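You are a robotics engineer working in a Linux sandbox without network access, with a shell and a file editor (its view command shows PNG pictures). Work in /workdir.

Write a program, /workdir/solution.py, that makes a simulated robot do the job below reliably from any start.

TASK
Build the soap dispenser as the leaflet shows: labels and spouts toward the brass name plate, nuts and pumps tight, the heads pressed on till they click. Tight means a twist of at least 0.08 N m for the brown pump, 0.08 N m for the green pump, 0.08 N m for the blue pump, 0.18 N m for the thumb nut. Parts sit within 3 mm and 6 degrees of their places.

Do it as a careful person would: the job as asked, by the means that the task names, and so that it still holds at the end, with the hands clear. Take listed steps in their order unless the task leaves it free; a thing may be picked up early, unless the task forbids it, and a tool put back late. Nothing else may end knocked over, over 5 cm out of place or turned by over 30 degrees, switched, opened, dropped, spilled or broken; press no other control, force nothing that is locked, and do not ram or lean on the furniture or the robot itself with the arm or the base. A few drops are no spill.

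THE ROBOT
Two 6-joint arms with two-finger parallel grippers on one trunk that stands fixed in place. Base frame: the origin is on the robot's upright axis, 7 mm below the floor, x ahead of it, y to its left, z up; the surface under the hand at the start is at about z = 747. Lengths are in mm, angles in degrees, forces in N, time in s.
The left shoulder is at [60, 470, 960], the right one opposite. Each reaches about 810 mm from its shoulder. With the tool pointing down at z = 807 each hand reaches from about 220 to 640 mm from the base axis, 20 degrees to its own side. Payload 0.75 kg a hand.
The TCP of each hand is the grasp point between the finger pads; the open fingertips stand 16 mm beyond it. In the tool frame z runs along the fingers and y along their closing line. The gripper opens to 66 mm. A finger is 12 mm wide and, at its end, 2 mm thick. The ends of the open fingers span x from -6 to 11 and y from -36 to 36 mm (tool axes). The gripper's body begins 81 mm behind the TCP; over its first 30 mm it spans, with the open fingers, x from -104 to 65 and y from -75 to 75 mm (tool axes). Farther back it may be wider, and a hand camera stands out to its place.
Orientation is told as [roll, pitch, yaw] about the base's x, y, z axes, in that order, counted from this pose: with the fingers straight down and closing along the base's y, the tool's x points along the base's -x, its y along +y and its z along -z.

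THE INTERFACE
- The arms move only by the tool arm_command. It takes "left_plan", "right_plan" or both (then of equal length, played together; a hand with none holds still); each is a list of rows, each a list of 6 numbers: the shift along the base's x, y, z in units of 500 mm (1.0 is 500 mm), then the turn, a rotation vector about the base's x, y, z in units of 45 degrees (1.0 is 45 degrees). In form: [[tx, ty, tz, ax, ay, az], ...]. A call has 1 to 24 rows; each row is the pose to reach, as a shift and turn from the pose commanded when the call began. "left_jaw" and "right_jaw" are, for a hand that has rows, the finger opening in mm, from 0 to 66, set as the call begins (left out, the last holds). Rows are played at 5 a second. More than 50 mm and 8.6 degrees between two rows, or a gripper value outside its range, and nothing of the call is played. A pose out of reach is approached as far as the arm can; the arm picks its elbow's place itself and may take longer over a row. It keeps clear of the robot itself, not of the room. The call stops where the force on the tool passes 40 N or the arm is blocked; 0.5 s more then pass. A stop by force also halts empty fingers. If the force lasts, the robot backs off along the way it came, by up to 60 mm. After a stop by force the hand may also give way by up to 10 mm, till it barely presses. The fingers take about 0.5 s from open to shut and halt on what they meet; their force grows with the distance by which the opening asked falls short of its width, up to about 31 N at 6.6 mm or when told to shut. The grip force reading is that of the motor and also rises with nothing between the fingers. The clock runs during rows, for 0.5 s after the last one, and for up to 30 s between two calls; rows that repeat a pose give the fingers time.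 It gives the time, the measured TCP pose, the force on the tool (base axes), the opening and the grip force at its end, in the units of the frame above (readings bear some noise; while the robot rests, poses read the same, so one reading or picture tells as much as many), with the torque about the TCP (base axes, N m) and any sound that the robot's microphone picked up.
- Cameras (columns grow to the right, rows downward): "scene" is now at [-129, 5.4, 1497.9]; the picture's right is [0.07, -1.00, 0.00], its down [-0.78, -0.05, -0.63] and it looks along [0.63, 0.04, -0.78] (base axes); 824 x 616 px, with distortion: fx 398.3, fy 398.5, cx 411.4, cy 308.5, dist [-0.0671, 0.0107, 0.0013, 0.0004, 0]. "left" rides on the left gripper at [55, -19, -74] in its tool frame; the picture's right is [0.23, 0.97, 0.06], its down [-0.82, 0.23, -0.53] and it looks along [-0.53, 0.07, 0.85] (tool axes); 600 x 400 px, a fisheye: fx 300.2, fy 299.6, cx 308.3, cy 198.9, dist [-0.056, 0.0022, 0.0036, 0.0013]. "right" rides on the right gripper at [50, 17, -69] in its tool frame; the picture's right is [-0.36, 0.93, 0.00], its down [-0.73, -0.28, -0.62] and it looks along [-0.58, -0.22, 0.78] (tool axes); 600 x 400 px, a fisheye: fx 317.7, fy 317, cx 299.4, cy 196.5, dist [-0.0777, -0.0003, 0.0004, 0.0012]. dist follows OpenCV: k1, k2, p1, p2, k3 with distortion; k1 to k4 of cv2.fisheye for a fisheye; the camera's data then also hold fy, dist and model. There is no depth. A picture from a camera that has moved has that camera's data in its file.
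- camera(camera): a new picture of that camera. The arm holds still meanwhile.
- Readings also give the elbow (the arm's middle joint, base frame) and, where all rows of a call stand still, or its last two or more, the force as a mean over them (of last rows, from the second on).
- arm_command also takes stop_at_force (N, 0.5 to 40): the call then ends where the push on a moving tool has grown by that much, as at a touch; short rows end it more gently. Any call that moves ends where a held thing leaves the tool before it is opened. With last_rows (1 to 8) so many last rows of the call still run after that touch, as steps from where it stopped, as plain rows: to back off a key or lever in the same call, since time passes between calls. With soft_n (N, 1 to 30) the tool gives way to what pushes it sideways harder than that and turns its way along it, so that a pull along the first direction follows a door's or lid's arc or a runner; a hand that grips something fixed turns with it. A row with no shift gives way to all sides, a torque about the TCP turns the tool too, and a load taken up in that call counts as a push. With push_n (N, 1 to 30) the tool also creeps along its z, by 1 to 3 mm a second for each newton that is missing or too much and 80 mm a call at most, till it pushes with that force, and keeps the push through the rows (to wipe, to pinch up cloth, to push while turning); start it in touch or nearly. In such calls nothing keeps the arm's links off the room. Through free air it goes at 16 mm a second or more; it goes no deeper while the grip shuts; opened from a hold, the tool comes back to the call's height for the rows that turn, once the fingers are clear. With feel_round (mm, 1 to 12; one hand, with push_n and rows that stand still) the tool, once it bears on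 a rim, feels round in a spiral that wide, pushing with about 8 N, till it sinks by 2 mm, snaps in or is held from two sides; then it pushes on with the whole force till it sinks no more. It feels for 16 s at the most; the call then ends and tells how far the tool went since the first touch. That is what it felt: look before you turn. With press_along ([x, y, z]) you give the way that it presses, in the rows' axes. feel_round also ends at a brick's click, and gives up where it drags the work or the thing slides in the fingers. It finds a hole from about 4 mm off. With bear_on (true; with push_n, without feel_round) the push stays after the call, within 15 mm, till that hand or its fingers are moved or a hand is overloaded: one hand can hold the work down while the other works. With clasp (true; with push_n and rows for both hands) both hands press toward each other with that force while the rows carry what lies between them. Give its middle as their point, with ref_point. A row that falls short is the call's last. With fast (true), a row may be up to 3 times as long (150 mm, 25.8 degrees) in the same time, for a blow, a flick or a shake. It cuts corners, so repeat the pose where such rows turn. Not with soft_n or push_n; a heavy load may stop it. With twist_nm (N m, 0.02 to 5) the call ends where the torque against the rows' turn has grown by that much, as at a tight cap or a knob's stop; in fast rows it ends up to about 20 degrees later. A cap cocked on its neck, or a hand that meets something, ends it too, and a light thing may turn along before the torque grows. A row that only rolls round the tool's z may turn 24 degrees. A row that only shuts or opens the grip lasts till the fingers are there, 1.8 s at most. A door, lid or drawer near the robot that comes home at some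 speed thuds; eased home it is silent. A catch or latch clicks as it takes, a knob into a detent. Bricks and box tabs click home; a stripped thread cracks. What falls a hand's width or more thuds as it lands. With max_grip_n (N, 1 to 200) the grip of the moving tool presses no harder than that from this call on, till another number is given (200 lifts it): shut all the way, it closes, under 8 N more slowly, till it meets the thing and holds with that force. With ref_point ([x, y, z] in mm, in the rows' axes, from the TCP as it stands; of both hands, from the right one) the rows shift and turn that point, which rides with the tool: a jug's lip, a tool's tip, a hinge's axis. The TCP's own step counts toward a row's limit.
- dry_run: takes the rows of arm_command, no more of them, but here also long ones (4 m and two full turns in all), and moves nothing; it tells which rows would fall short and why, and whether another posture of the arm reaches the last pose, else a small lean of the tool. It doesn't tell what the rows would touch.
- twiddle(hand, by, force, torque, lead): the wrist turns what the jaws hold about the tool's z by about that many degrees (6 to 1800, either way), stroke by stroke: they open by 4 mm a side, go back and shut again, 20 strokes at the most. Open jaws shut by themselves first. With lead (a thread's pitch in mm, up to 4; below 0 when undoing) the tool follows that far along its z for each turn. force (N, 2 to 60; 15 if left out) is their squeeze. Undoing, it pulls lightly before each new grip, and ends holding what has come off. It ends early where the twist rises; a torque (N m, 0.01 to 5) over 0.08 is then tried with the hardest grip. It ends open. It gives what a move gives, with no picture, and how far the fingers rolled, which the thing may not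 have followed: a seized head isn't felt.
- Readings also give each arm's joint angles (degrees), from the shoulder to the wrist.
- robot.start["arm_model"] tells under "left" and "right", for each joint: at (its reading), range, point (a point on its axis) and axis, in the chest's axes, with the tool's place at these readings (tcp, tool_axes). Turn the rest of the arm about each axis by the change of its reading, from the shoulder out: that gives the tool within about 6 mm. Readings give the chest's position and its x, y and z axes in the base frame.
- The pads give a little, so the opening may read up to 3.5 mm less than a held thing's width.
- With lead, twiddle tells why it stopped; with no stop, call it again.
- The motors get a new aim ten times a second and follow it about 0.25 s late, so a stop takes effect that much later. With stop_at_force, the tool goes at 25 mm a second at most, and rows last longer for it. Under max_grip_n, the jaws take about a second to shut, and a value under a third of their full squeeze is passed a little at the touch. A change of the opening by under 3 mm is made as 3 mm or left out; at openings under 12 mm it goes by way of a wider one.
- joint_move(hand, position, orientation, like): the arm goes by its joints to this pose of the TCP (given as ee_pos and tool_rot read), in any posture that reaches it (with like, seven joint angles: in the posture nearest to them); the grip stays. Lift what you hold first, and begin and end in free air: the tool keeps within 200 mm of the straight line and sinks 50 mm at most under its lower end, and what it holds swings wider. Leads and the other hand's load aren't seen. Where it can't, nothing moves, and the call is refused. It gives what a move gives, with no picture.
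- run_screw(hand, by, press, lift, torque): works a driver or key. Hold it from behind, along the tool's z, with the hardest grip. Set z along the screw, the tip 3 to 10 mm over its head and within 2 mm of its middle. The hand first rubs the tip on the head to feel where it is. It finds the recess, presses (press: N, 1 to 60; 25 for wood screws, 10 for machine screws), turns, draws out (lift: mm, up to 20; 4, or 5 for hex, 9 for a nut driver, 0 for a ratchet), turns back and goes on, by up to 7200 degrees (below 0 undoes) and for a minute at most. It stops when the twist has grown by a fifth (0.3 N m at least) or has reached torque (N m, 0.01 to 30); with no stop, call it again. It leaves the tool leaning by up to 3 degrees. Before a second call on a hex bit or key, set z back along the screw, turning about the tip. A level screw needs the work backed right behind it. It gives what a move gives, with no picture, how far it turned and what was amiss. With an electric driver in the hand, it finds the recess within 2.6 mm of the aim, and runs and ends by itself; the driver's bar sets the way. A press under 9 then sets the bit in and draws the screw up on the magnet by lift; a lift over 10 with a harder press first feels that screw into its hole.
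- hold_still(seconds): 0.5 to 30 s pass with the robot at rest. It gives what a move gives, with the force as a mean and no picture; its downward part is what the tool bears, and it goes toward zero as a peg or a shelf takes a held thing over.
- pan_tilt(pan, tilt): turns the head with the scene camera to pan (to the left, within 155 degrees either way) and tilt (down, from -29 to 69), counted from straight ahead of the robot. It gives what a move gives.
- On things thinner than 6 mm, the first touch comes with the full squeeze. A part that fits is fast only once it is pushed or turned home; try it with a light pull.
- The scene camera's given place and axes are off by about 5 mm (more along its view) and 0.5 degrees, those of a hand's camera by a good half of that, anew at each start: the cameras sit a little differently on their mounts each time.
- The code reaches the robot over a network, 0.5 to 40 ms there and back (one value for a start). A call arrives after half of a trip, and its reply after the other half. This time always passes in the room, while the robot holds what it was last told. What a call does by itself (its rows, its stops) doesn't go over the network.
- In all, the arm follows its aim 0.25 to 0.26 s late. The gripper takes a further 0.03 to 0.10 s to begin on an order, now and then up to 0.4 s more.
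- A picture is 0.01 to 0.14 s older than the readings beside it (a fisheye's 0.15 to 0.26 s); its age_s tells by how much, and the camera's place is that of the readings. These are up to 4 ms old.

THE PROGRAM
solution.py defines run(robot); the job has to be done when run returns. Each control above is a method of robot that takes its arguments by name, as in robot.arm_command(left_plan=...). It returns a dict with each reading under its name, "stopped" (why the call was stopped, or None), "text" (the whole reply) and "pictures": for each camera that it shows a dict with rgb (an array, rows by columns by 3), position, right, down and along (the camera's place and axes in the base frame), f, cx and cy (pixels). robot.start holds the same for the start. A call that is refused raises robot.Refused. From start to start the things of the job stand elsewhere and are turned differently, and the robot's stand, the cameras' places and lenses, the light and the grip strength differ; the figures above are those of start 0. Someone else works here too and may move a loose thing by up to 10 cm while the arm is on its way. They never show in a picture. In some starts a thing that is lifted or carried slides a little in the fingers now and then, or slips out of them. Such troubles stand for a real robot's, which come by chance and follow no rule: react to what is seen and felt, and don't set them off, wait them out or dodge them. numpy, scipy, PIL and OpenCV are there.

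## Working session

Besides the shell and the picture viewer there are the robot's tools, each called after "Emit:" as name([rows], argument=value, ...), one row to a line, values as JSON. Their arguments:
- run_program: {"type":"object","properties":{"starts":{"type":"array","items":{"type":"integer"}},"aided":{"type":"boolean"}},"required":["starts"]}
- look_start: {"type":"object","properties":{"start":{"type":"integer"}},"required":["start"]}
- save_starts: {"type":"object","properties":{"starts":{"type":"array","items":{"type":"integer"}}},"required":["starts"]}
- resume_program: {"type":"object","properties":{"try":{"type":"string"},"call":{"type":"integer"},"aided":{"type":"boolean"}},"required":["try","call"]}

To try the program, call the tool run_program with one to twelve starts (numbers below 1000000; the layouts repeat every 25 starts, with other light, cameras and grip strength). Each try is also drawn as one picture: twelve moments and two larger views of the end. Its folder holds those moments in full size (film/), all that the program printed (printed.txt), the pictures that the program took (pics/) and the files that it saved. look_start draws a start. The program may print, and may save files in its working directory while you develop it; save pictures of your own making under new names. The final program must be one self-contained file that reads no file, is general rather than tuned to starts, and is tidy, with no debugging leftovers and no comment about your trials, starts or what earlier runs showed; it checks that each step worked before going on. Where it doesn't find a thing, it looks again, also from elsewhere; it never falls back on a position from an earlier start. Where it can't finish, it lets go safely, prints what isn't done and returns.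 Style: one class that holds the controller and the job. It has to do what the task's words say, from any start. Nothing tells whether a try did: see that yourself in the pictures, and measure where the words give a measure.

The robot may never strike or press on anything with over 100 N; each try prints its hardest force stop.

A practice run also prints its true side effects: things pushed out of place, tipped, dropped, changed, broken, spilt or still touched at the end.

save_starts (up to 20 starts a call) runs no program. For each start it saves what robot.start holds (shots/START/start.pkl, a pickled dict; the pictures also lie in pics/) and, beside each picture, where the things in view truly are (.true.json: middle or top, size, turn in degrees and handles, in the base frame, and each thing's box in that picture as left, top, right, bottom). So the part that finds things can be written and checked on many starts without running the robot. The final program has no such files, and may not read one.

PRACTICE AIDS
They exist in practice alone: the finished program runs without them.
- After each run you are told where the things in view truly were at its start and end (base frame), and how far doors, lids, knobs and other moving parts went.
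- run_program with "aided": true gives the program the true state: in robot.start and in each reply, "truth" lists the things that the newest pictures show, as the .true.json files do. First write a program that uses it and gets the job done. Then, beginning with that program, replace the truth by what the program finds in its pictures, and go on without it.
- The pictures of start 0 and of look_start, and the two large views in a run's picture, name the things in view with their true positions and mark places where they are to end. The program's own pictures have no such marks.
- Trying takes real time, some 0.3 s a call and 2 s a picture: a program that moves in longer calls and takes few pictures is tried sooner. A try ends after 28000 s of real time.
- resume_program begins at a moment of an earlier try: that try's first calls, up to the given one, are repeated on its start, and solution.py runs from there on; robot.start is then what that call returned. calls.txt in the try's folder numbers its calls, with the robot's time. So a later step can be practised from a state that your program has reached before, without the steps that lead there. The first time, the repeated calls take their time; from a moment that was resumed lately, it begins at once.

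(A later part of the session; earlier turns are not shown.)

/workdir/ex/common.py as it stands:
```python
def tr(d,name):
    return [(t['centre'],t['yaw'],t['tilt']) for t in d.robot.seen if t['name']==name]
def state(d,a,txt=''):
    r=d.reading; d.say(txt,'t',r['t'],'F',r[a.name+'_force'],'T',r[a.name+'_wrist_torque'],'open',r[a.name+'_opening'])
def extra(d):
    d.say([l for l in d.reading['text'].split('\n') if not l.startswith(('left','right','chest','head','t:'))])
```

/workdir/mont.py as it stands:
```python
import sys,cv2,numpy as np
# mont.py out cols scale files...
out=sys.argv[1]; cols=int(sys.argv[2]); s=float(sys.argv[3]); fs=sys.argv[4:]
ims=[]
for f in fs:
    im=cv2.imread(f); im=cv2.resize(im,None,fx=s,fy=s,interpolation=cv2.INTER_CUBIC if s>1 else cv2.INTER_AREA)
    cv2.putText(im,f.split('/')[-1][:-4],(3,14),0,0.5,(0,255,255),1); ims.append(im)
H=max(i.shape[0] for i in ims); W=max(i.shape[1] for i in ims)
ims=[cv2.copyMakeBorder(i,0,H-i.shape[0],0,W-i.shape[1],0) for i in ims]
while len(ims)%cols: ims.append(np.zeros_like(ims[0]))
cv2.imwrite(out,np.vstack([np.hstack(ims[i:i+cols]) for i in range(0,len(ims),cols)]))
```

```bash
cd /workdir && cat dev/util.py && cat mk.sh && cat ex/job.py && ls dev ex && cat dev/wrap*.py 2>/dev/null | head -150
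```

```text
import sys; sys.path.insert(0,'/workdir')
from main import *
import pickle,json,os,glob,time
np.set_printoptions(precision=2,suppress=True,linewidth=200)
def rtool(o,h):
    T=shift(o[h+'_ee_pos']); T[:3,:3]=Rotation.from_euler('xyz',o[h+'_tool_rot'],degrees=True).as_matrix(); return T@DOWN
def kind_of(n):
    for k,v in [('base','base'),('bottle','bottle'),('lock','bar'),('nut','nut'),('head','head'),('stand','stand'),('pump','pump'),('rest','rest'),('leaflet','leaflet')]:
        if k in n: return v
def colour_of(n): return {'brown':BROWN,'green':GREEN,'blue':BLUE}.get(n.split()[0])
def true_pose(t,yaw=None):
    k=kind_of(t['name']); c=np.array(t['centre']); z=c[2]-t['size'][2]/2; yaw=t['yaw'] if yaw is None else yaw
    if k=='pump' and t['tilt']>45: return shift(c)@turn(Z,yaw)@turn(Y,90)@shift(Z*31)
    if k=='pump': return shift(c+Z*31)
    return shift([c[0],c[1],z])@turn(Z,yaw)@shift(Y*11.5*(k=='head'))
def shot_truth(i):
    out={}
    for c in ['scene','left','right']:
        for t in json.load(open(f'/workdir/shots/{i}/pics/000_{c}.true.json'))['things']:
            if kind_of(t['name']): out[(t['name'],tuple(t['centre']))]=t
    return list(out.values())
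def shape_of(t):
    k=kind_of(t['name']); c=colour_of(t['name'])
    return dict(base=make_base,bar=make_bar,stand=make_stand,nut=make_nut,bottle=lambda:make_bottle(c),pump=lambda:make_pump(c),head=lambda:make_head(c),leaflet=make_leaflet)[k]()
PAL=np.array([(150,190,210),(255,255,255),(255,0,255),(110,80,80),(0,0,0),(0,255,255),(0,140,255),(0,0,180),(0,180,0),(255,60,0)],np.uint8)
def paintmap(v):
    im=PAL[np.where(v.paints[TABLE]>0,0,v.paints.argmax(0))]; im[(v.paints[BROWN]>0)&(v.paints[WOOD]>0)]=(80,80,255); im[v.paints.max(0)<=0]=(128,128,128); return im
def overlay(d,v,S=1.5,gamma=.75):
    im=cv2.resize((255*(v.image[...,::-1]/255)**gamma).astype(np.uint8),None,fx=S,fy=S,interpolation=cv2.INTER_CUBIC)
    for t in d.known():
        P=d.pose(t); b=visible(v,t.shape,P,d.screens(v,t))
        if not len(b.edges): continue
        uv=trace(v,b.edges,P)[1]
        for p in uv: cv2.circle(im,tuple(((p+.5)*S*16-8).astype(int)),12,(0,0,255) if not t.trust else (0,255,255),-1,cv2.LINE_AA,4)
        cv2.putText(im,f'{t.fit:.2f}',tuple((uv.min(0)*S).astype(int)),0,.4,(255,0,255))
    return im
def compare(d,truth,shiftz=True):
    out=[]; E=[]
    for t in d.things:
        c=[u for u in truth if kind_of(u['name'])==t.kind and (t.kind=='nut' or colour_of(u['name']) in(None,t.paint))]
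        if not c: continue
        if not t.found: out.append(f'{t.name}:MISSING'); continue
        P=d.pose(t); c.sort(key=lambda u:length(np.array(u['centre'])-P[:3,3])); u=c[0]
        if t.kind=='pump': e=np.r_[carry(P,-31*Z)-u['centre'],0]
        elif t.kind=='leaflet': e=np.r_[carry(P,[0,96.5,132.5])-u['centre'],(heading(P[:3,0])-u['yaw']+180)%360-180]
        else:
            g=gap(P,true_pose(u)); m={'nut':1e-9,'bar':180,'stand':180}.get(t.kind,360); e=np.r_[g[:3],(g[5]+m/2)%m-m/2]
        E.append((t,e))
    med=np.median([e[:3] for t,e in E],0) if E else 0
    return out,med,[(t,e-np.r_[med,0]) for t,e in E]
def short(t):
    w=t.name.split(); return {'brown':'r','green':'g','blue':'b','first':'1','second':'2'}.get(w[0],'')+{'bottle':'B','pump':'P','head':'H','nut':'N','leaflet':'lf','base':'base','stand':'st','bar':'bar'}[w[-1]]+':'
def upgrade(d):
    new=Dispenser(Record(start=pickle.load(open('/workdir/shots/0/start.pkl','rb'))))
    for a,b in zip(d.frames+d.arms,new.frames+new.arms):
        for k,v in vars(b).items():
            if k not in vars(a) or k in('grips','shape','fitting','places','rests','twins'): setattr(a,k,v)
        if hasattr(a,'votes') and len(a.votes)!=len(a.twins): a.votes=b.votes
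    for k,v in vars(new).items(): vars(d).setdefault(k,v)
    if d.deck_contrast is None: d.deck_contrast=np.array([-0.059,0.189,-0.971])
    d.parts=d.bottles+[d.bar]+d.nuts+d.pumps+d.heads
    for b,p,h in zip(d.bottles,d.pumps,d.heads): p.support,h.support=b,p
    if d.home is None and d.ceiling==70:
        d.home=d.stand.pose; d.bar_rest=[placed(BAR_REST,d.bar.pose)]
        for t in d.things: t.trust=t.trust or .7
    if d.bar_rest and len(d.bar_rest[0])==1:
        s=d.bar_rest[0][0]; P=np.eye(4); P[:3,:3]=s[3:6,:3].T; P[:3,3]=P[:3,:3]@(-s[3:6,3]-(100,62,-5)); d.bar_rest=[placed(BAR_REST,P)]
    if len(d.fixtures)>3: d.fixtures,d.bar_rest=d.fixtures[:3],[d.fixtures[3:]]
def load(path):
    n,truth,state=pickle.load(open(path if path[0]=='/' else f'/workdir/runs/{path}','rb'))
    d=Dispenser.__new__(Dispenser); vars(d).update(state); upgrade(d)
    return d,truth
def topmap(d,path='/workdir/v/a.png',extra=(),S=.8):
    W,H=int(1500*S),int(900*S); im=np.full((H,W,3),255,np.uint8)
    px=lambda p:(int((750-p[1])*S),int((900-p[0])*S))
    for c,b in zip(d.cells,d.bare): cv2.circle(im,px(c),int(7*S),(200,235,245) if b>.3 else (200,200,200) if b<-.3 else (245,245,245),-1)
    for a in d.arms: cv2.circle(im,px(a.shoulder[:3,3]),int(555*S),(0,200,0)); cv2.circle(im,px(a.shoulder[:3,3]),8,(0,0,0),-1); cv2.circle(im,px(d.tool(a)[:3,3]),6,(0,0,255),2)
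    for t in d.known():
        P=d.pose(t); sk=t.shape.skin; pts=carry(P,sk[:,:3])
        for i in np.argsort(pts[:,2]): cv2.circle(im,px(pts[i]),2,[int(v) for v in PAL[int(sk[i,7])]*.9],-1)
        cv2.putText(im,short(t),px(P[:3,3]),0,.4,(0,0,0))
    for p in extra: cv2.circle(im,px(p),2,(0,0,255),-1)
    cv2.imwrite(path,im)
def picture(f):
    p=json.load(open(f[:-3]+'json')); p['rgb']=cv2.imread(f)[...,::-1].copy(); return p
class Replay:
    """serves the logged replies and pictures of a run"""
    def __init__(s,run):
        s.log=pickle.load(open(f'/workdir/runs/{run}/log.pkl','rb')); s.pics=sorted(f for f in glob.glob(f'/workdir/runs/{run}/pics/*.png') if '/000_' not in f)
        s.pics.sort(key=lambda f:int(os.path.basename(f).split('_')[0]))
        k=sum(l[1]=='camera' for l in s.log); s.pics=s.pics[-k:]
        n=int(run.split('start')[1]); f=f'/workdir/runs/{run}/start.pkl'
        s.start=pickle.load(open(f if os.path.exists(f) else f'/workdir/shots/{n}/start.pkl','rb')); s.i=s.j=0
    def __getattr__(s,name):
        def f(**k):
            n,nm,kk,o=s.log[s.i]; s.i+=1
            if nm=='camera': o=dict(o,pictures={kk['camera']:picture(s.pics[s.j])}); s.j+=1
            return o
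        return f
def replay(run,cls=Dispenser,d=None,upto=1e9):
    r=Replay(run)
    if d is None: d=cls(r)
    d.robot=r
    while r.i<len(r.log) and r.log[r.i][0]<=upto:
        n,nm,k,o=r.log[r.i]; r.n=n
        if nm=='camera': d.look({a.name:a for a in d.arms}.get(k['camera']))
        else: d.call(nm)
    return d
def looks(run):
    """{call: loader} for every look of a run"""
    f=open(f'/workdir/runs/{run}/looks.pkl','rb'); L=[]
    while f.peek(1): L.append(pickle.load(f))
    pics=sorted(glob.glob(f'/workdir/runs/{run}/pics/*.png'),key=lambda f:int(os.path.basename(f).split('_')[0]))[-len(L):]
    def get(l,p):
        v=make_view(picture(p)); v.pose=l[2]; appraise(v,l[5],l[6] if len(l)>6 else np.array([-0.059,0.189,-0.971])); v.things=l[3]; v.tools=l[4]; v.cam=l[1]
        v.solids={n:placed(shape_of(dict(name=n)).solids,P,.7) for n,P in l[3].items()}
        for i,(T,o) in enumerate(l[4]): v.solids[i]=placed(join(*[moved(b,shift(Y*s*o/2)) for s,b in FINGERS.items()]).solids,T,.7)
        v.screens=lambda name:np.concatenate([s for n,s in v.solids.items() if n!=name])
        return v
    return {l[0]:(lambda l=l,p=p:get(l,p)) for l,p in zip(L,pics)}
def surveyed(i):
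    d,truth=load(sorted(glob.glob(f'/workdir/runs/*_start{i}/survey.pkl'))[-1])
    for t in d.things: t.trust=.7
    for a in d.arms: vars(a).setdefault('stiction',np.ones(6))
    return d
#!/bin/bash
# mk.sh experiment.py [checkpoint.pkl]
cd /workdir && ./build.sh && { sed '/^def run(robot):/,$d' main.py; cat dev/wrap.py; echo "RESUME = '$2'"; cat ex/common.py $1; } > solution.py && python -m py_compile solution.py
[ -n "$2" ] && python -c "import pickle;print('call',pickle.load(open('$2','rb'))[0])"
true
def experiment(d):
    if d.home is not None: d.__class__ = type('R', (Dev,), dict(survey=lambda s: 0))
    if any(p.mounted for p in d.parts):
        d.assemble()
        for step in (d.recover, d.overview, d.restore_stand, d.overview): d.attempt(step)
    else: d.build()
    if d.robot.truth: d.verdict()
dev:
__pycache__
ba.py
ba_g.py
calls.py
cams.pkl
col.pkl
col.py
col2.py
col3.pkl
col3.py
col4.py
col5.py
col6.pkl
col6.py
col7.py
col8.py
dims.py
drop.py
dry.py
ed.py
ff.py
fin.json
fin_out.json
fit.py
fr.py
geo.py
kin.py
kin2.py
models.py
moves.py
nuts.pkl
par.json
plot.py
rob.py
shotcams.pkl
synth.py
t1.py
t10.py
t11.py
t12.py
t13.py
t14.py
t15.py
t15b.py
t16.py
t17.py
t18.py
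t19.py
t2.py
t20.py
t21.py
t22.py
t23.py
t24.py
t25.py
t26.py
t27.py
t28.py
t29.py
t3.py
t30.py
t31.py
t32.py
t33.py
t34.py
t35.py
t36.py
t37.py
t38.py
t39.py
t4.py
t40.py
t41.py
t42.py
t43.py
t44.py
t45.py
t46.py
t47.py
t48.py
t49.py
t5.py
t50.py
t51.py
t52.py
t53.py
t54.py
t55.py
t6.py
t60.py
t61.py
t62.py
t63.py
t64.py
t65.py
t7.py
t8.py
t9.py
util.py
wrap.py

ex:
common.py
drops.py
e1.py
e10.py
e11.py
e12.py
e13.py
e2.py
e3.py
e4.py
e5.py
e6.py
e7.py
e8.py
e9.py
job.py
one.py
roll.py
survey.py
turn.py


# ---- development wrapper (not part of the final program)
import sys, pickle, time, os, traceback
sys.path.insert(0, '/workdir/dev')
np.set_printoptions(precision=1, suppress=True, linewidth=200)


LIMITS = [14, 3300]


class Counter:
    def __init__(s, robot, n=0):
        s.r, s.n, s.start, s.Refused, s.truth, s.log = robot, n, robot.start, robot.Refused, {}, []
        s.keep(robot.start)

    def keep(s, o):
        s.seen = o.get('truth', [])
        for t in s.seen:
            key = t['name']
            if 'nut' in key:
                old = [k for k in s.truth if 'nut' in k]
                old.sort(key=lambda k: length(np.subtract(s.truth[k]['centre'], t['centre'])))
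                key = 'nut%d' % len(old) if not old or (len(old) < 2 and length(np.subtract(s.truth[old[0]]['centre'], t['centre'])) > 20) else old[0]
            s.truth[key] = t

    def __getattr__(s, name):
        if name.startswith('__'): raise AttributeError(name)
        def f(**k):
            o = getattr(s.r, name)(**k); s.n += 1; s.keep(o)
            s.log.append((s.n, name, {a: b for a, b in k.items()}, {a: b for a, b in o.items() if a != 'pictures'}))
            if o.get('stopped'): print(f'[{s.n}] {name} stopped:', o['stopped'])
            snd = [l for l in o.get('text', '').split('\n') if 'sound' in l or 'heard' in l]
            if snd: print(f'[{s.n}]', *snd)
            return o
        return f


class Dev(Dispenser):
    def say(s, *a):
        print(f'[{s.robot.n}]', *[np.round(x, 1) if isinstance(x, (float, np.floating)) else x for x in a])

    def note(s, w, *a):
        import util
        if w == 'look':
            v = a[0]; nm = v.arm.name if v.arm else 'scene'
            os.makedirs('o', exist_ok=True)
            cv2.imwrite(f'o/{s.robot.n:04d}.jpg', util.overlay(s, v, 1.5), [cv2.IMWRITE_JPEG_QUALITY, 85])
            pickle.dump((s.robot.n, nm, v.pose, {t.name: s.pose(t) for t in s.known()}, [(s.tool(a), s.opening(a)) for a in s.arms], (v.arm.camera if v.arm else s.scene).tint, s.deck_contrast), open('looks.pkl', 'ab'))
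            s.say(nm, ' '.join(f"{util.short(t)}{'?' * (not t.trust)}{t.fit * 100:.0f}" for t in s.known() if t.fit or not t.trust))
        elif w == 'seek':
            if a[2] > .4: s.say('  seek', a[0].name, a[1][:3, 3].round(), (100 * np.array(a[2:])).astype(int))
        elif w == 'begin':
            nm = util.short(a[0])[:-1]
            if not s.mishaps: s.say('BEGIN', a[0].name, 't', s.reading['t']); s.save(nm + 'x' * os.path.exists(nm + '.pkl'))
        elif w == 'trouble':
            s.troubles = getattr(s, 'troubles', 0) + 1; assert s.troubles < LIMITS[0] and s.reading['t'] < LIMITS[1]
            s.say('TROUBLE', ' < '.join(f.name for f in traceback.extract_tb(sys.exc_info()[2])[:0:-1])); s.save(f'trouble{s.robot.n}')
        elif w == 'jump':
            s.say('  jump', a[0].name, np.array(a[2:]))
        else:
            s.say(w, *[x.name if hasattr(x, 'name') else x for x in a])
            t = a[0] if w == 'seated' else ([x.load for x in s.arms if x.load] + [None])[0] if w in ('sunk', 'pressed', 'line') else None
            if t and s.robot.truth: s.say('   truly', s.truly(t))

    def report(s):
        import util
        m, med, E = util.compare(s, list(s.robot.truth.values()))
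        s.say('errors', m, 'median', med, ' '.join(f'{util.short(t)}{e}' for t, e in E if abs(e).max() > 2.5))

    def truly(s, t):
        import util
        T = list(s.robot.truth.values()); B = util.true_pose([u for u in T if 'base' in u['name']][0])
        B[:3, :3] = s.base.pose[:3, :3] if length(gap(B, s.base.pose)[3:]) < 1.5 else B[:3, :3]
        c = [u for u in T + s.robot.seen if util.kind_of(u['name']) == t.kind and util.colour_of(u['name']) in (None, t.paint)]
        u = min(c, key=lambda u: length(util.true_pose(u)[:3, 3] - s.pose(t)[:3, 3]))
        g = gap(invert(B) @ util.true_pose(u), t.seat); m = {'nut': 1e-9, 'pump': 1e-9, 'bar': 180}.get(t.kind, 360)
        return np.r_[g[:3], u['tilt'], (g[5] + m / 2) % m - m / 2]

    def verdict(s):
        import util
        E = [(t, s.truly(t)) for t in s.parts if t.mounted]
        s.say('VERDICT', sum(t.done for t in s.parts), 'done', 'worst', np.max([[length(e[:3]), length(e[3:])] for t, e in E] + [[0, 0]], 0), ' '.join(f'{util.short(t)}{e}' for t, e in E if length(e[:3]) > 2.2 or length(e[3:]) > 3.5))

    def save(s, name):
        r, s.robot = s.robot, None
        rd, s.reading = s.reading, {k: v for k, v in s.reading.items() if k not in ('pictures', 'truth')}
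        kept = [(t, t.grips) for t in s.things]; images = [(a.view, a.view.image) for a in s.arms]
        for t in s.things: t.grips = None
        for v, im in images: v.image = np.zeros(im.shape[:2] + (0,))
        pickle.dump((r.n, r.truth, vars(s)), open(f'{name}.pkl', 'wb'))
        for t, g in kept: t.grips = g
        s.robot, s.reading = r, rd
        s.say('checkpoint', name)


def run(robot):
    t0 = time.time(); out, sys.stdout = sys.stdout, open('dev.txt', 'w', buffering=1)
    if RESUME:
        n, truth, state = pickle.load(open(RESUME, 'rb'))
        d = Dev.__new__(Dev); vars(d).update(state); d.robot = Counter(robot, n); d.robot.truth = truth
        import util; util.upgrade(d)
    else:
        d = Dev(Counter(robot)); pickle.dump(robot.start, open('start.pkl', 'wb'))
    try:
        experiment(d)
    except Exception:
        traceback.print_exc(file=sys.stdout); d.save('crash')
    pickle.dump(d.robot.log, open('log.pkl', 'wb'))
    print('calls', d.robot.n, 'real', round(time.time() - t0), 'sim', d.reading['t'], 'cpu', round(time.process_time())); sys.stdout = out
```

```bash
cd /workdir && ./lg 049_start142 262 330 | cut -c1-190 | head -150
```

```text
[263] left base:65 st:48 bar:79 rB:77 rP:63 gP:58 bP:7 bH:40 2N:67
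[266] gripped lock bar 39.5 [ 0.63 -0.54 0.26 0.04 -0.07 -0.01]
[270] left lf:90 base:56 st:50 bar:88 rB:63 gB:41 bB:31 rP:66 gP:58 bH:50 2N:69
[273] slid lock bar 7.5
[273] left lf:82 base:51 st:83 bar:63 rB:44 bB:61 rP:73 gP:68
[276] left lf:89 base:60 st:65 bar:94 rB:67 gB:62 bP:68 1N:68
[277] arm_command stopped: stopped in row 3 (left hand): the held thing left the tool
Trouble: the left arm was stopped: stopped in row 3 (left hand): the held thing left the tool
[277] TROUBLE swing < follow_route < travel < fetch < mount < install
[277] checkpoint trouble277
[280] left lf:86 base:30 st:39 bar:6 gB:59 bB:29 gP:66 bP:71 gH:71 bH:50 1N:78 2N:65
[282] left lf:86 base:32 st:40 gB:62 bB:29 gP:67 bP:72 gH:72 bH:51 1N:81 2N:65
[284] left lf:84 base:51 st:52 bar:?0 rB:54 gB:62 bB:46 rP:64 bP:53 gH:71 bH:65 2N:56
[286] left lf:88 base:54 st:58 bar:?0 rB:50 gB:71 bB:33 rP:85 gP:65 bP:54 gH:72 bH:72 1N:75
[289] left lf:81 base:55 st:48 bar:?0 rB:54 gB:63 bB:51 rP:67 bP:38 rH:66 2N:64
[291] left lf:87 base:37 st:62 bar:?0 rB:60 gB:54 bB:30 rP:74 gP:64 bP:71 gH:71 bH:70 1N:79
[293] seek lock bar [430. -22. 750.] [43 76 43 4 0]
[293] left base:50 st:55 bar:?9 rB:56 gB:52 bB:32 gP:69 bH:60 2N:73
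[295] seek lock bar [ 464. -100. 736.] [40 50 40 0 0]
[295] seek lock bar [ 329. -432. 750.] [62 10 24 0 0]
[295] left lf:75 base:48 bar:?9 rB:52 gB:44 bB:81 gP:60 bH:62
[298] seek lock bar [ 895. -551. 735.] [41 99 41 0 0]
[298] seek lock bar [ 902. -430. 735.] [40 99 40 0 0]
[298] scene lf:86 base:68 st:63 bar:?8 rB:69 gB:73 bB:64 rP:65 gP:74 bP:55 rH:71 gH:74 bH:72 1N:85
[302] seek lock bar [423. -44. 749.] [45 74 45 13 0]
[302] seek lock bar [457. 76. 735.] [42 63 42 0 0]
[302] left lf:90 base:42 st:68 bar:?41 rB:56 bB:17 rP:87 gP:85 bP:74 1N:70
[305] seek lock bar [433. -58. 822.] [42 96 38 0 44]
[305] left base:54 st:40 bar:?13 rB:60 gB:62 bB:41 rP:69 gP:64 bP:38 gH:36 bH:63 1N:73
[309] right lf:88 base:58 st:53 bar:?0 rB:55 gB:64 bB:53 gP:63 bP:48 bH:63 2N:63
[312] seek lock bar [ 785. -533. 821.] [43 99 39 0 44]
[312] right lf:87 st:44 bar:?0 gH:53 1N:73
[315] left bar:?0 rP:55 rH:61
[317] seek lock bar [769. 321. 803.] [48 99 36 0 38]
[317] seek lock bar [812. 467. 762.] [64 99 58 0 38]
[317] seek lock bar [ 850. -603. 759.] [51 99 46 0 37]
[317] seek lock bar [841. 624. 747.] [53 99 47 0 24]
[317] scene lf:84 base:68 st:63 bar:65 rB:72 gB:74 bB:62 rP:64 gP:74 bP:56 rH:69 gH:74 bH:71 1N:84
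[319] left bar:33
[321] seek lock bar [733. 83. 749.] [47 63 39 42 0]
[321] seek lock bar [793. 387. 755.] [42 99 38 0 22]
[321] seek lock bar [794. 479. 755.] [40 99 36 0 25]
[321] left bar:40
[323] seek lock bar [ 894. -554. 735.] [42 99 42 0 0]
[323] seek lock bar [ 892. -433. 735.] [40 99 40 0 0]
[323] seek lock bar [761. 673. 796.] [50 99 37 0 36]
[323] seek lock bar [ 836. -518. 766.] [74 99 66 0 40]
[323] seek lock bar [ 699. -409. 868.] [75 99 67 0 42]
[323] seek lock bar [694. 319. 859.] [46 99 39 0 36]
[323] seek lock bar [ 750. -514. 830.] [72 99 64 0 41]
[323] seek lock bar [763. 471. 797.] [68 99 54 0 39]
[323] scene lf:84 base:68 st:63 bar:71 rB:72 gB:74 bB:63 rP:65 gP:73 bP:57 rH:69 gH:74 bH:71 1N:84
Trouble: the lock bar can't be moved
[323] TROUBLE set_aside < fetch < mount < install
[323] checkpoint trouble323
Trouble: the lock bar can't be moved
[323] TROUBLE set_aside < fetch < mount < install
[323] checkpoint trouble323
Trouble: the lock bar can't be moved
[323] TROUBLE set_aside < fetch < mount < install
[323] checkpoint trouble323
Trouble: the lock bar can't be moved
[323] TROUBLE set_aside < fetch < mount < install
[323] checkpoint trouble323
Trouble: the lock bar can't be moved
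[323] TROUBLE set_aside < fetch < mount < install
[323] checkpoint trouble323
Trouble: the lock bar can't be moved
[323] TROUBLE set_aside < fetch < mount < install
[323] checkpoint trouble323
Trouble: the lock bar can't be moved
[323] TROUBLE set_aside < fetch < mount < install
[323] checkpoint trouble323
Trouble: the lock bar can't be moved
[323] TROUBLE set_aside < fetch < mount < install
[323] checkpoint trouble323
[323] BEGIN lock bar t 654.3
[323] checkpoint bar
Trouble: the lock bar can't be moved
[323] TROUBLE set_aside < fetch < mount < install
[323] checkpoint trouble323
Trouble: the lock bar can't be moved
[323] TROUBLE set_aside < fetch < mount < install
[323] checkpoint trouble323
Trouble: the lock bar can't be moved
[323] TROUBLE set_aside < fetch < mount < install
[323] checkpoint trouble323
Trouble: the lock bar can't be moved
Traceback (most recent call last):
 File "solution.py", line 2300, in attempt
 step(*arguments)
 ~~~~^^^^^^^^^^^^
 File "solution.py", line 2239, in install
 self.mount(thing)
 ~~~~~~~~~~^^^^^^^
 File "solution.py", line 2097, in mount
 arm = self.fetch(thing)
 File "solution.py", line 2014, in fetch
 self.set_aside(thing)
 ~~~~~~~~~~~~~~^^^^^^^
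 File "solution.py", line 1833, in set_aside
 raise RuntimeError(f"the {thing.name} can't be moved")
RuntimeError: the lock bar can't be moved

During handling of the above exception, another exception occurred:

Traceback (most recent call last):
 File "solution.py", line 2431, in run
 experiment(d)
 ~~~~~~~~~~^^^
 File "solution.py", line 2448, in experiment
 else: d.build()
 ~~~~~~~^^
 File "solution.py", line 2319, in build
 self.assemble()
 ~~~~~~~~~~~~~^^
 File "solution.py", line 2311, in assemble
 if not part.done and not self.attempt(self.install, part):
 ~~~~~~~~~~~~^^^^^^^^^^^^^^^^^^^^
 File "solution.py", line 2304, in attempt
 self.note("trouble")
 ~~~~~~~~~^^^^^^^^^^^
 File "solution.py", line 2382, in note
 s.troubles = getattr(s, 'troubles', 0) + 1; assert s.troubles < LIMITS[0] and s.reading['t'] < LIMITS[1]
 ^^^^^^^^^^^^^^^^^^^^^^^^^^^^^^^^^^^^^^^^^^^^^^^^^^^^^
AssertionError
[323] checkpoint crash
calls 323 real 1163 sim 654.3 cpu 263
```

```bash
cd /workdir && python mont.py v/a.png 3 0.62 runs/049_start142/o/0284.jpg runs/049_start142/o/0286.jpg runs/049_start142/o/0289.jpg runs/049_start142/o/0293.jpg runs/049_start142/o/0305.jpg runs/049_start142/o/0309.jpg && ls runs/049_start145/o | tail -16 && cat dev/drop.py dev/synth.py | head -150
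```

```text
0369.jpg
0371.jpg
0379.jpg
0383.jpg
0390.jpg
0392.jpg
0394.jpg
0401.jpg
0403.jpg
0410.jpg
0413.jpg
0417.jpg
0421.jpg
0423.jpg
0425.jpg
0427.jpg
from dry import *
import io,contextlib,copy
# drop.py mode kinds layouts.. : can a part be mounted from a random place and rest?
mode,kinds=sys.argv[1],sys.argv[2].split(',')
for i in map(int,sys.argv[3:]):
    f=f'/tmp/states{i}.pkl'
    if not os.path.exists(f):
        d=surveyed(i); d.__class__=Dry; d.out=[]; d.looks=d.rows=d.moves=0; d.robot=Record(Refused=KeyError); S={}
        for t in [d.base]+d.bottles: t.votes[0]+=1000
        d.attempt(d.place_base)
        for p in d.parts: S[p.name]=pickle.dumps(vars(d)); d.attempt(d.install,p)
        pickle.dump(S,open(f,'wb'))
    S=pickle.load(open(f,'rb'))
    for j,name in enumerate(S):
        if kind_of(name) not in kinds: continue
        d=Dry.__new__(Dry); vars(d).update(pickle.loads(S[name])); upgrade(d); d.out=[]; d.moves=0; rnd=np.random.default_rng(100*i+j)
        t=[t for t in d.parts if t.name==name][0]; others=d.obstacles(t)[1:]; edge=d.table_edge()
        for _ in range(999):
            k=rnd.integers(len(t.rests)) if mode=='drop' else 0
            if mode=='drop': P=d.table.pose@shift((d.base.pose[:3,3]+rnd.normal(0,110,3))*(1,1,0))@turn(Z,rnd.uniform(0,360))@t.rests[k]
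            else: P=nudge(t.pose,np.r_[turn(Z,rnd.uniform(0,360))[:3,0]*rnd.uniform(30,100),0,0,rnd.uniform(-30,30)])
            pts=hull(t,P)[:,:3]
            if clearance(others,pts).min()>1 and clearance(edge,pts).max()<0 and pts[:,0].min()>170: break
        t.pose=P; t0=time.time()
        with contextlib.redirect_stdout(io.StringIO()):
            for d.mishaps in range(2):
                try: d.install(t); break
                except (RuntimeError,ValueError) as e: d.out.append(str(e))
        print(i,name,k,P[:2,3].round(),int(heading(P[:3,2])),'OK' if t.done else 'FAIL',d.moves,f'cpu {time.time()-t0:.0f}',' '.join(d.out)[:120],flush=True)
from dry import *
import io,contextlib
f='/tmp/pool.pkl'
if not os.path.exists(f):
    P={}
    for i in range(25):
        d=surveyed(i)
        for t in d.things: P.setdefault(t.kind,[]).append((carry(t.pose,t.shape.skin[:,:3].mean(0)),heading(t.pose[:3,0])))
    pickle.dump(P,open(f,'wb'))
POOL=pickle.load(open(f,'rb'))
def layout(k):
    d=surveyed(k%25); d.__class__=Dry; d.out=[]; d.looks=d.rows=d.moves=0; d.robot=Record(Refused=KeyError); rnd=np.random.default_rng(k)
    edge=d.table_edge(); d.bare[clearance(edge,d.cells)<0]=1; solids=[d.deck,placed(block((-210,0,0),(210,400,300),PALE).solids,d.leaflet.pose)]
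    for t in [d.base,d.bar,d.stand]+d.bottles+d.heads+d.nuts+d.pumps:
        for n in range(9999):
            c,yaw=POOL[t.kind][rnd.integers(len(POOL[t.kind]))]
            P=d.table.pose@shift((c+rnd.normal(0,20+n/50,3))*(1,1,0))@turn(Z,yaw+rnd.normal(0,12) if t.kind in('base','bar','stand') else rnd.uniform(0,360))@t.rests[0]
            pts=carry(P,thinned(t.shape,200).edges[:,:3])*(1,1,0)+Z*(d.table.pose[2,3]+5); S=np.concatenate(solids)
            if min(clearance(S,pts).min(),clearance(S,pts+100*Z).min())>{'pump':4,'bar':35,'stand':10}.get(t.kind,18) and clearance(edge,pts).max()<-12 and pts[:,0].min()>200: break
        t.pose=P; solids.append(d.solids(t))
        if t is d.bar: d.bar.pose=shift(14*Z)@P; d.bar_rest=[placed(BAR_REST,d.bar.pose)]; solids.append(placed(BAR_REST,d.bar.pose,-4))
    d.home=d.stand.pose
    for t in [d.base]+d.bottles: t.votes[:]=0; t.votes[0]=1000
    return d
if __name__=='__main__':
  for k in map(int,sys.argv[1:]):
    d=layout(k); t0=time.time(); topmap(d,f'/tmp/syn{k}a.png')
    with contextlib.redirect_stdout(io.StringIO()):
        try: d.build()
        except Exception: d.out.append(traceback.format_exc())
    ok=all(t.done for t in d.parts) and length(gap(d.stand.pose,d.home))<30; tr=[o for o in d.out if 'TROUBLE' in o]
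    print(k,'OK' if ok else 'FAIL',f'cpu {time.time()-t0:.0f} moves {d.moves} troubles {len(tr)}',*sorted(set(tr)),flush=True)
    if not ok: topmap(d,f'/tmp/syn{k}b.png')
```

View /workdir/v/a.png

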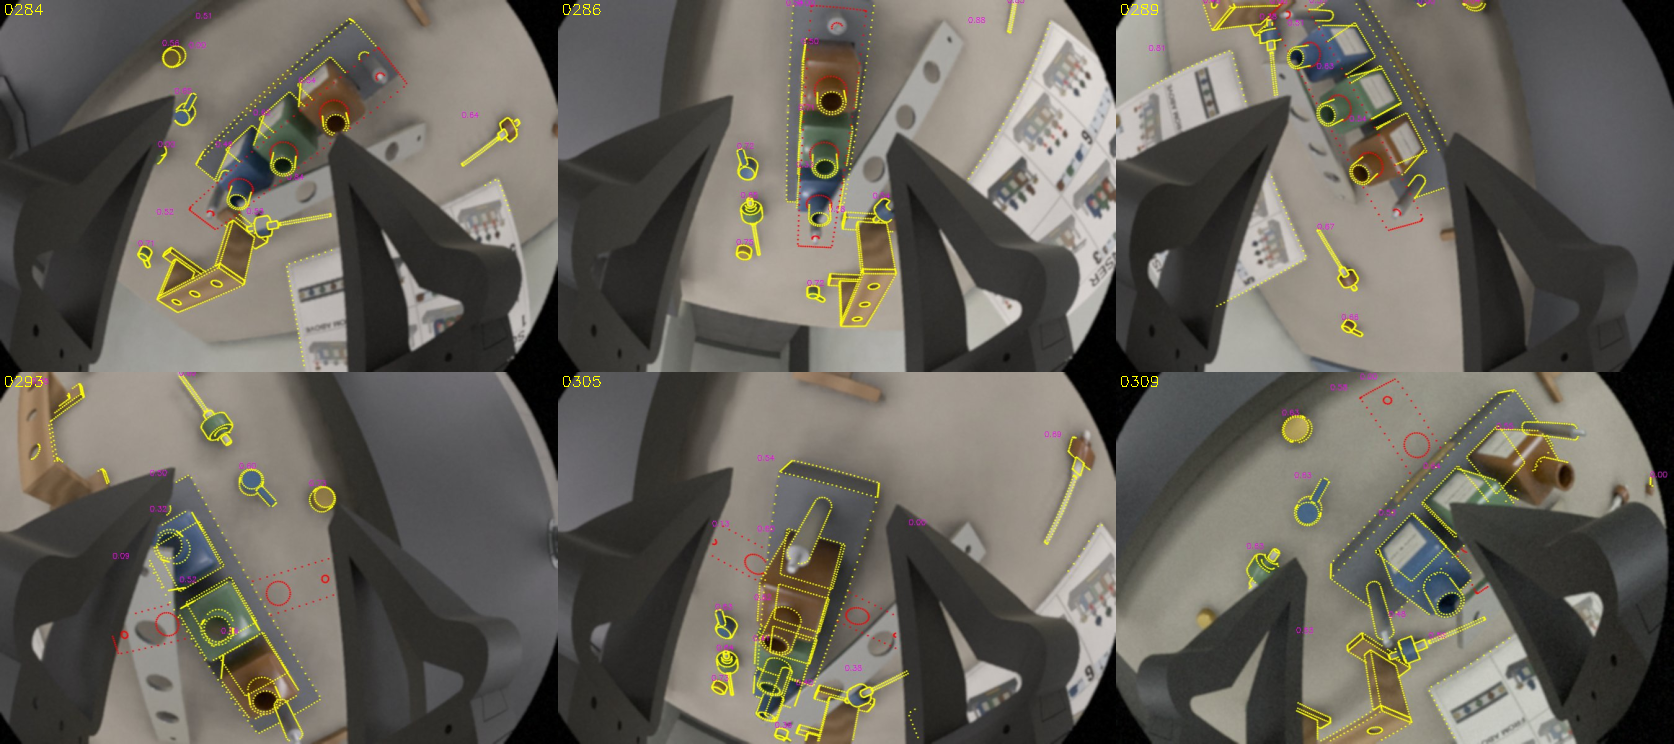

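```bash
cd /workdir && ./lg 049_start145 186 232 | cut -c1-150 | head -60; python mont.py v/a.png 3 0.62 $(ls runs/049_start145/o/*.jpg | awk -F/ '{n=$NF+0; if (n>=198 && n<=228) print}' | head -9)
```

```text
[186] left bar:86
[189] gripped lock bar 39.6 [-0.58 0.38 -0.95 -0.18 0.18 0.43]
[193] left bar:88
[195] arm_command stopped: stopped in row 12 (left hand): the held thing left the tool
Trouble: the left arm was stopped: stopped in row 12 (left hand): the held thing left the tool
[195] TROUBLE swing < follow_route < travel < fetch < mount < install
[195] checkpoint trouble195
[198] left lf:81 base:51 st:61 bar:?0 rB:75 gB:26 bB:82 bP:48 rH:?11 gH:83 bH:75 2N:?0
[200] left lf:80 base:49 st:60 bar:?5 rB:74 gB:24 bB:82 bP:43 rH:?10 gH:82 bH:74 2N:?0
[202] seek brown head [505. 67. 737.] [66 96 57 0 0]
[202] seek brown head [504. 68. 737.] [52 97 44 0 0]
[202] left lf:90 base:53 st:67 bar:?21 rB:63 gB:41 bB:72 rP:78 gP:75 bP:73 rH:66 gH:61 bH:74 1N:84 2N:?1
[204] left lf:85 base:60 bar:?5 rB:68 gB:44 bB:77 bP:90 gH:72 bH:72 1N:82 2N:?0
[206] seek brown head [505. 67. 737.] [72 99 63 0 0]
[206] left lf:89 base:49 bar:?0 rB:73 gB:53 bB:55 rP:48 bP:69 rH:72 gH:71 2N:78
[208] left lf:87 base:53 st:64 bar:?10 rB:79 gB:47 bB:61 bP:78 gH:72 bH:71 1N:87
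[210] seek lock bar [ 227. -154. 737.] [77 5 29 0 0]
[210] left lf:79 base:54 st:60 bar:?27 rB:68 gB:25 bB:65 rH:52 gH:62 bH:63
[212] jump base [22.21 -1.22 0.59 0.87 0.55 0.64 0.17]
[212] odd base 21
[212] seek lock bar [173. 154. 751.] [64 22 44 0 0]
[212] left lf:89 base:51 st:64 bar:?16 rB:41 gB:20 bB:69 rH:60 gH:53
[215] scene lf:83 base:52 st:62 bar:?35 rB:58 gB:30 bB:69 rP:72 gP:70 bP:73 rH:71 gH:68 bH:65 1N:83 2N:81
[217] left lf:77 base:65 st:61 bar:?18 rB:73 gB:54 bB:75 rP:1 gP:77 bP:73 rH:75 gH:43 bH:71 1N:75 2N:86
[220] seek lock bar [ 271. -160. 829.] [44 57 32 0 49]
[220] left base:54 bar:?13 rB:80 gB:21 bB:70 rP:70 gP:75 bP:68 rH:67 gH:59 bH:71 1N:86
[222] left lf:86 base:61 st:57 bar:?5 rB:58 rH:68 gH:50 2N:86
[224] jump base [20.97 -0.88 0.32 0.16 -0.14 1.07 -0.43]
[224] seek lock bar [348. 108. 810.] [87 51 77 14 54]
[224] seek lock bar [174. 189. 797.] [40 94 36 33 25]
[224] left lf:85 base:53 st:69 bar:?0 rB:53 gB:54 bB:63 bH:74 2N:80
[226] seek lock bar [309. 164. 787.] [65 64 55 19 72]
[226] left lf:88 base:52 bar:?42 rB:64 gB:44 bB:74 rP:68 gP:79 bP:60 rH:52 gH:71 bH:73 1N:86 2N:86
[228] seek lock bar [795. 673. 751.] [41 99 41 0 0]
[228] seek lock bar [653. 600. 851.] [56 99 50 0 35]
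[228] seek lock bar [770. 654. 755.] [70 99 63 0 44]
[228] seek lock bar [ 929. -171. 802.] [70 99 63 0 36]
[228] seek lock bar [716. 575. 813.] [51 96 46 0 35]
[228] seek lock bar [890. -15. 806.] [46 99 35 0 55]
[228] scene lf:83 base:52 st:62 bar:70 rB:59 gB:29 bB:68 rP:72 gP:71 bP:75 rH:68 gH:69 bH:64 1N:83 2N:82
[228] move lock bar left 532.7 [694.2 622.34 756.22] 48 45.0 [ 0. 0. 70.]
[231] left bar:12
```

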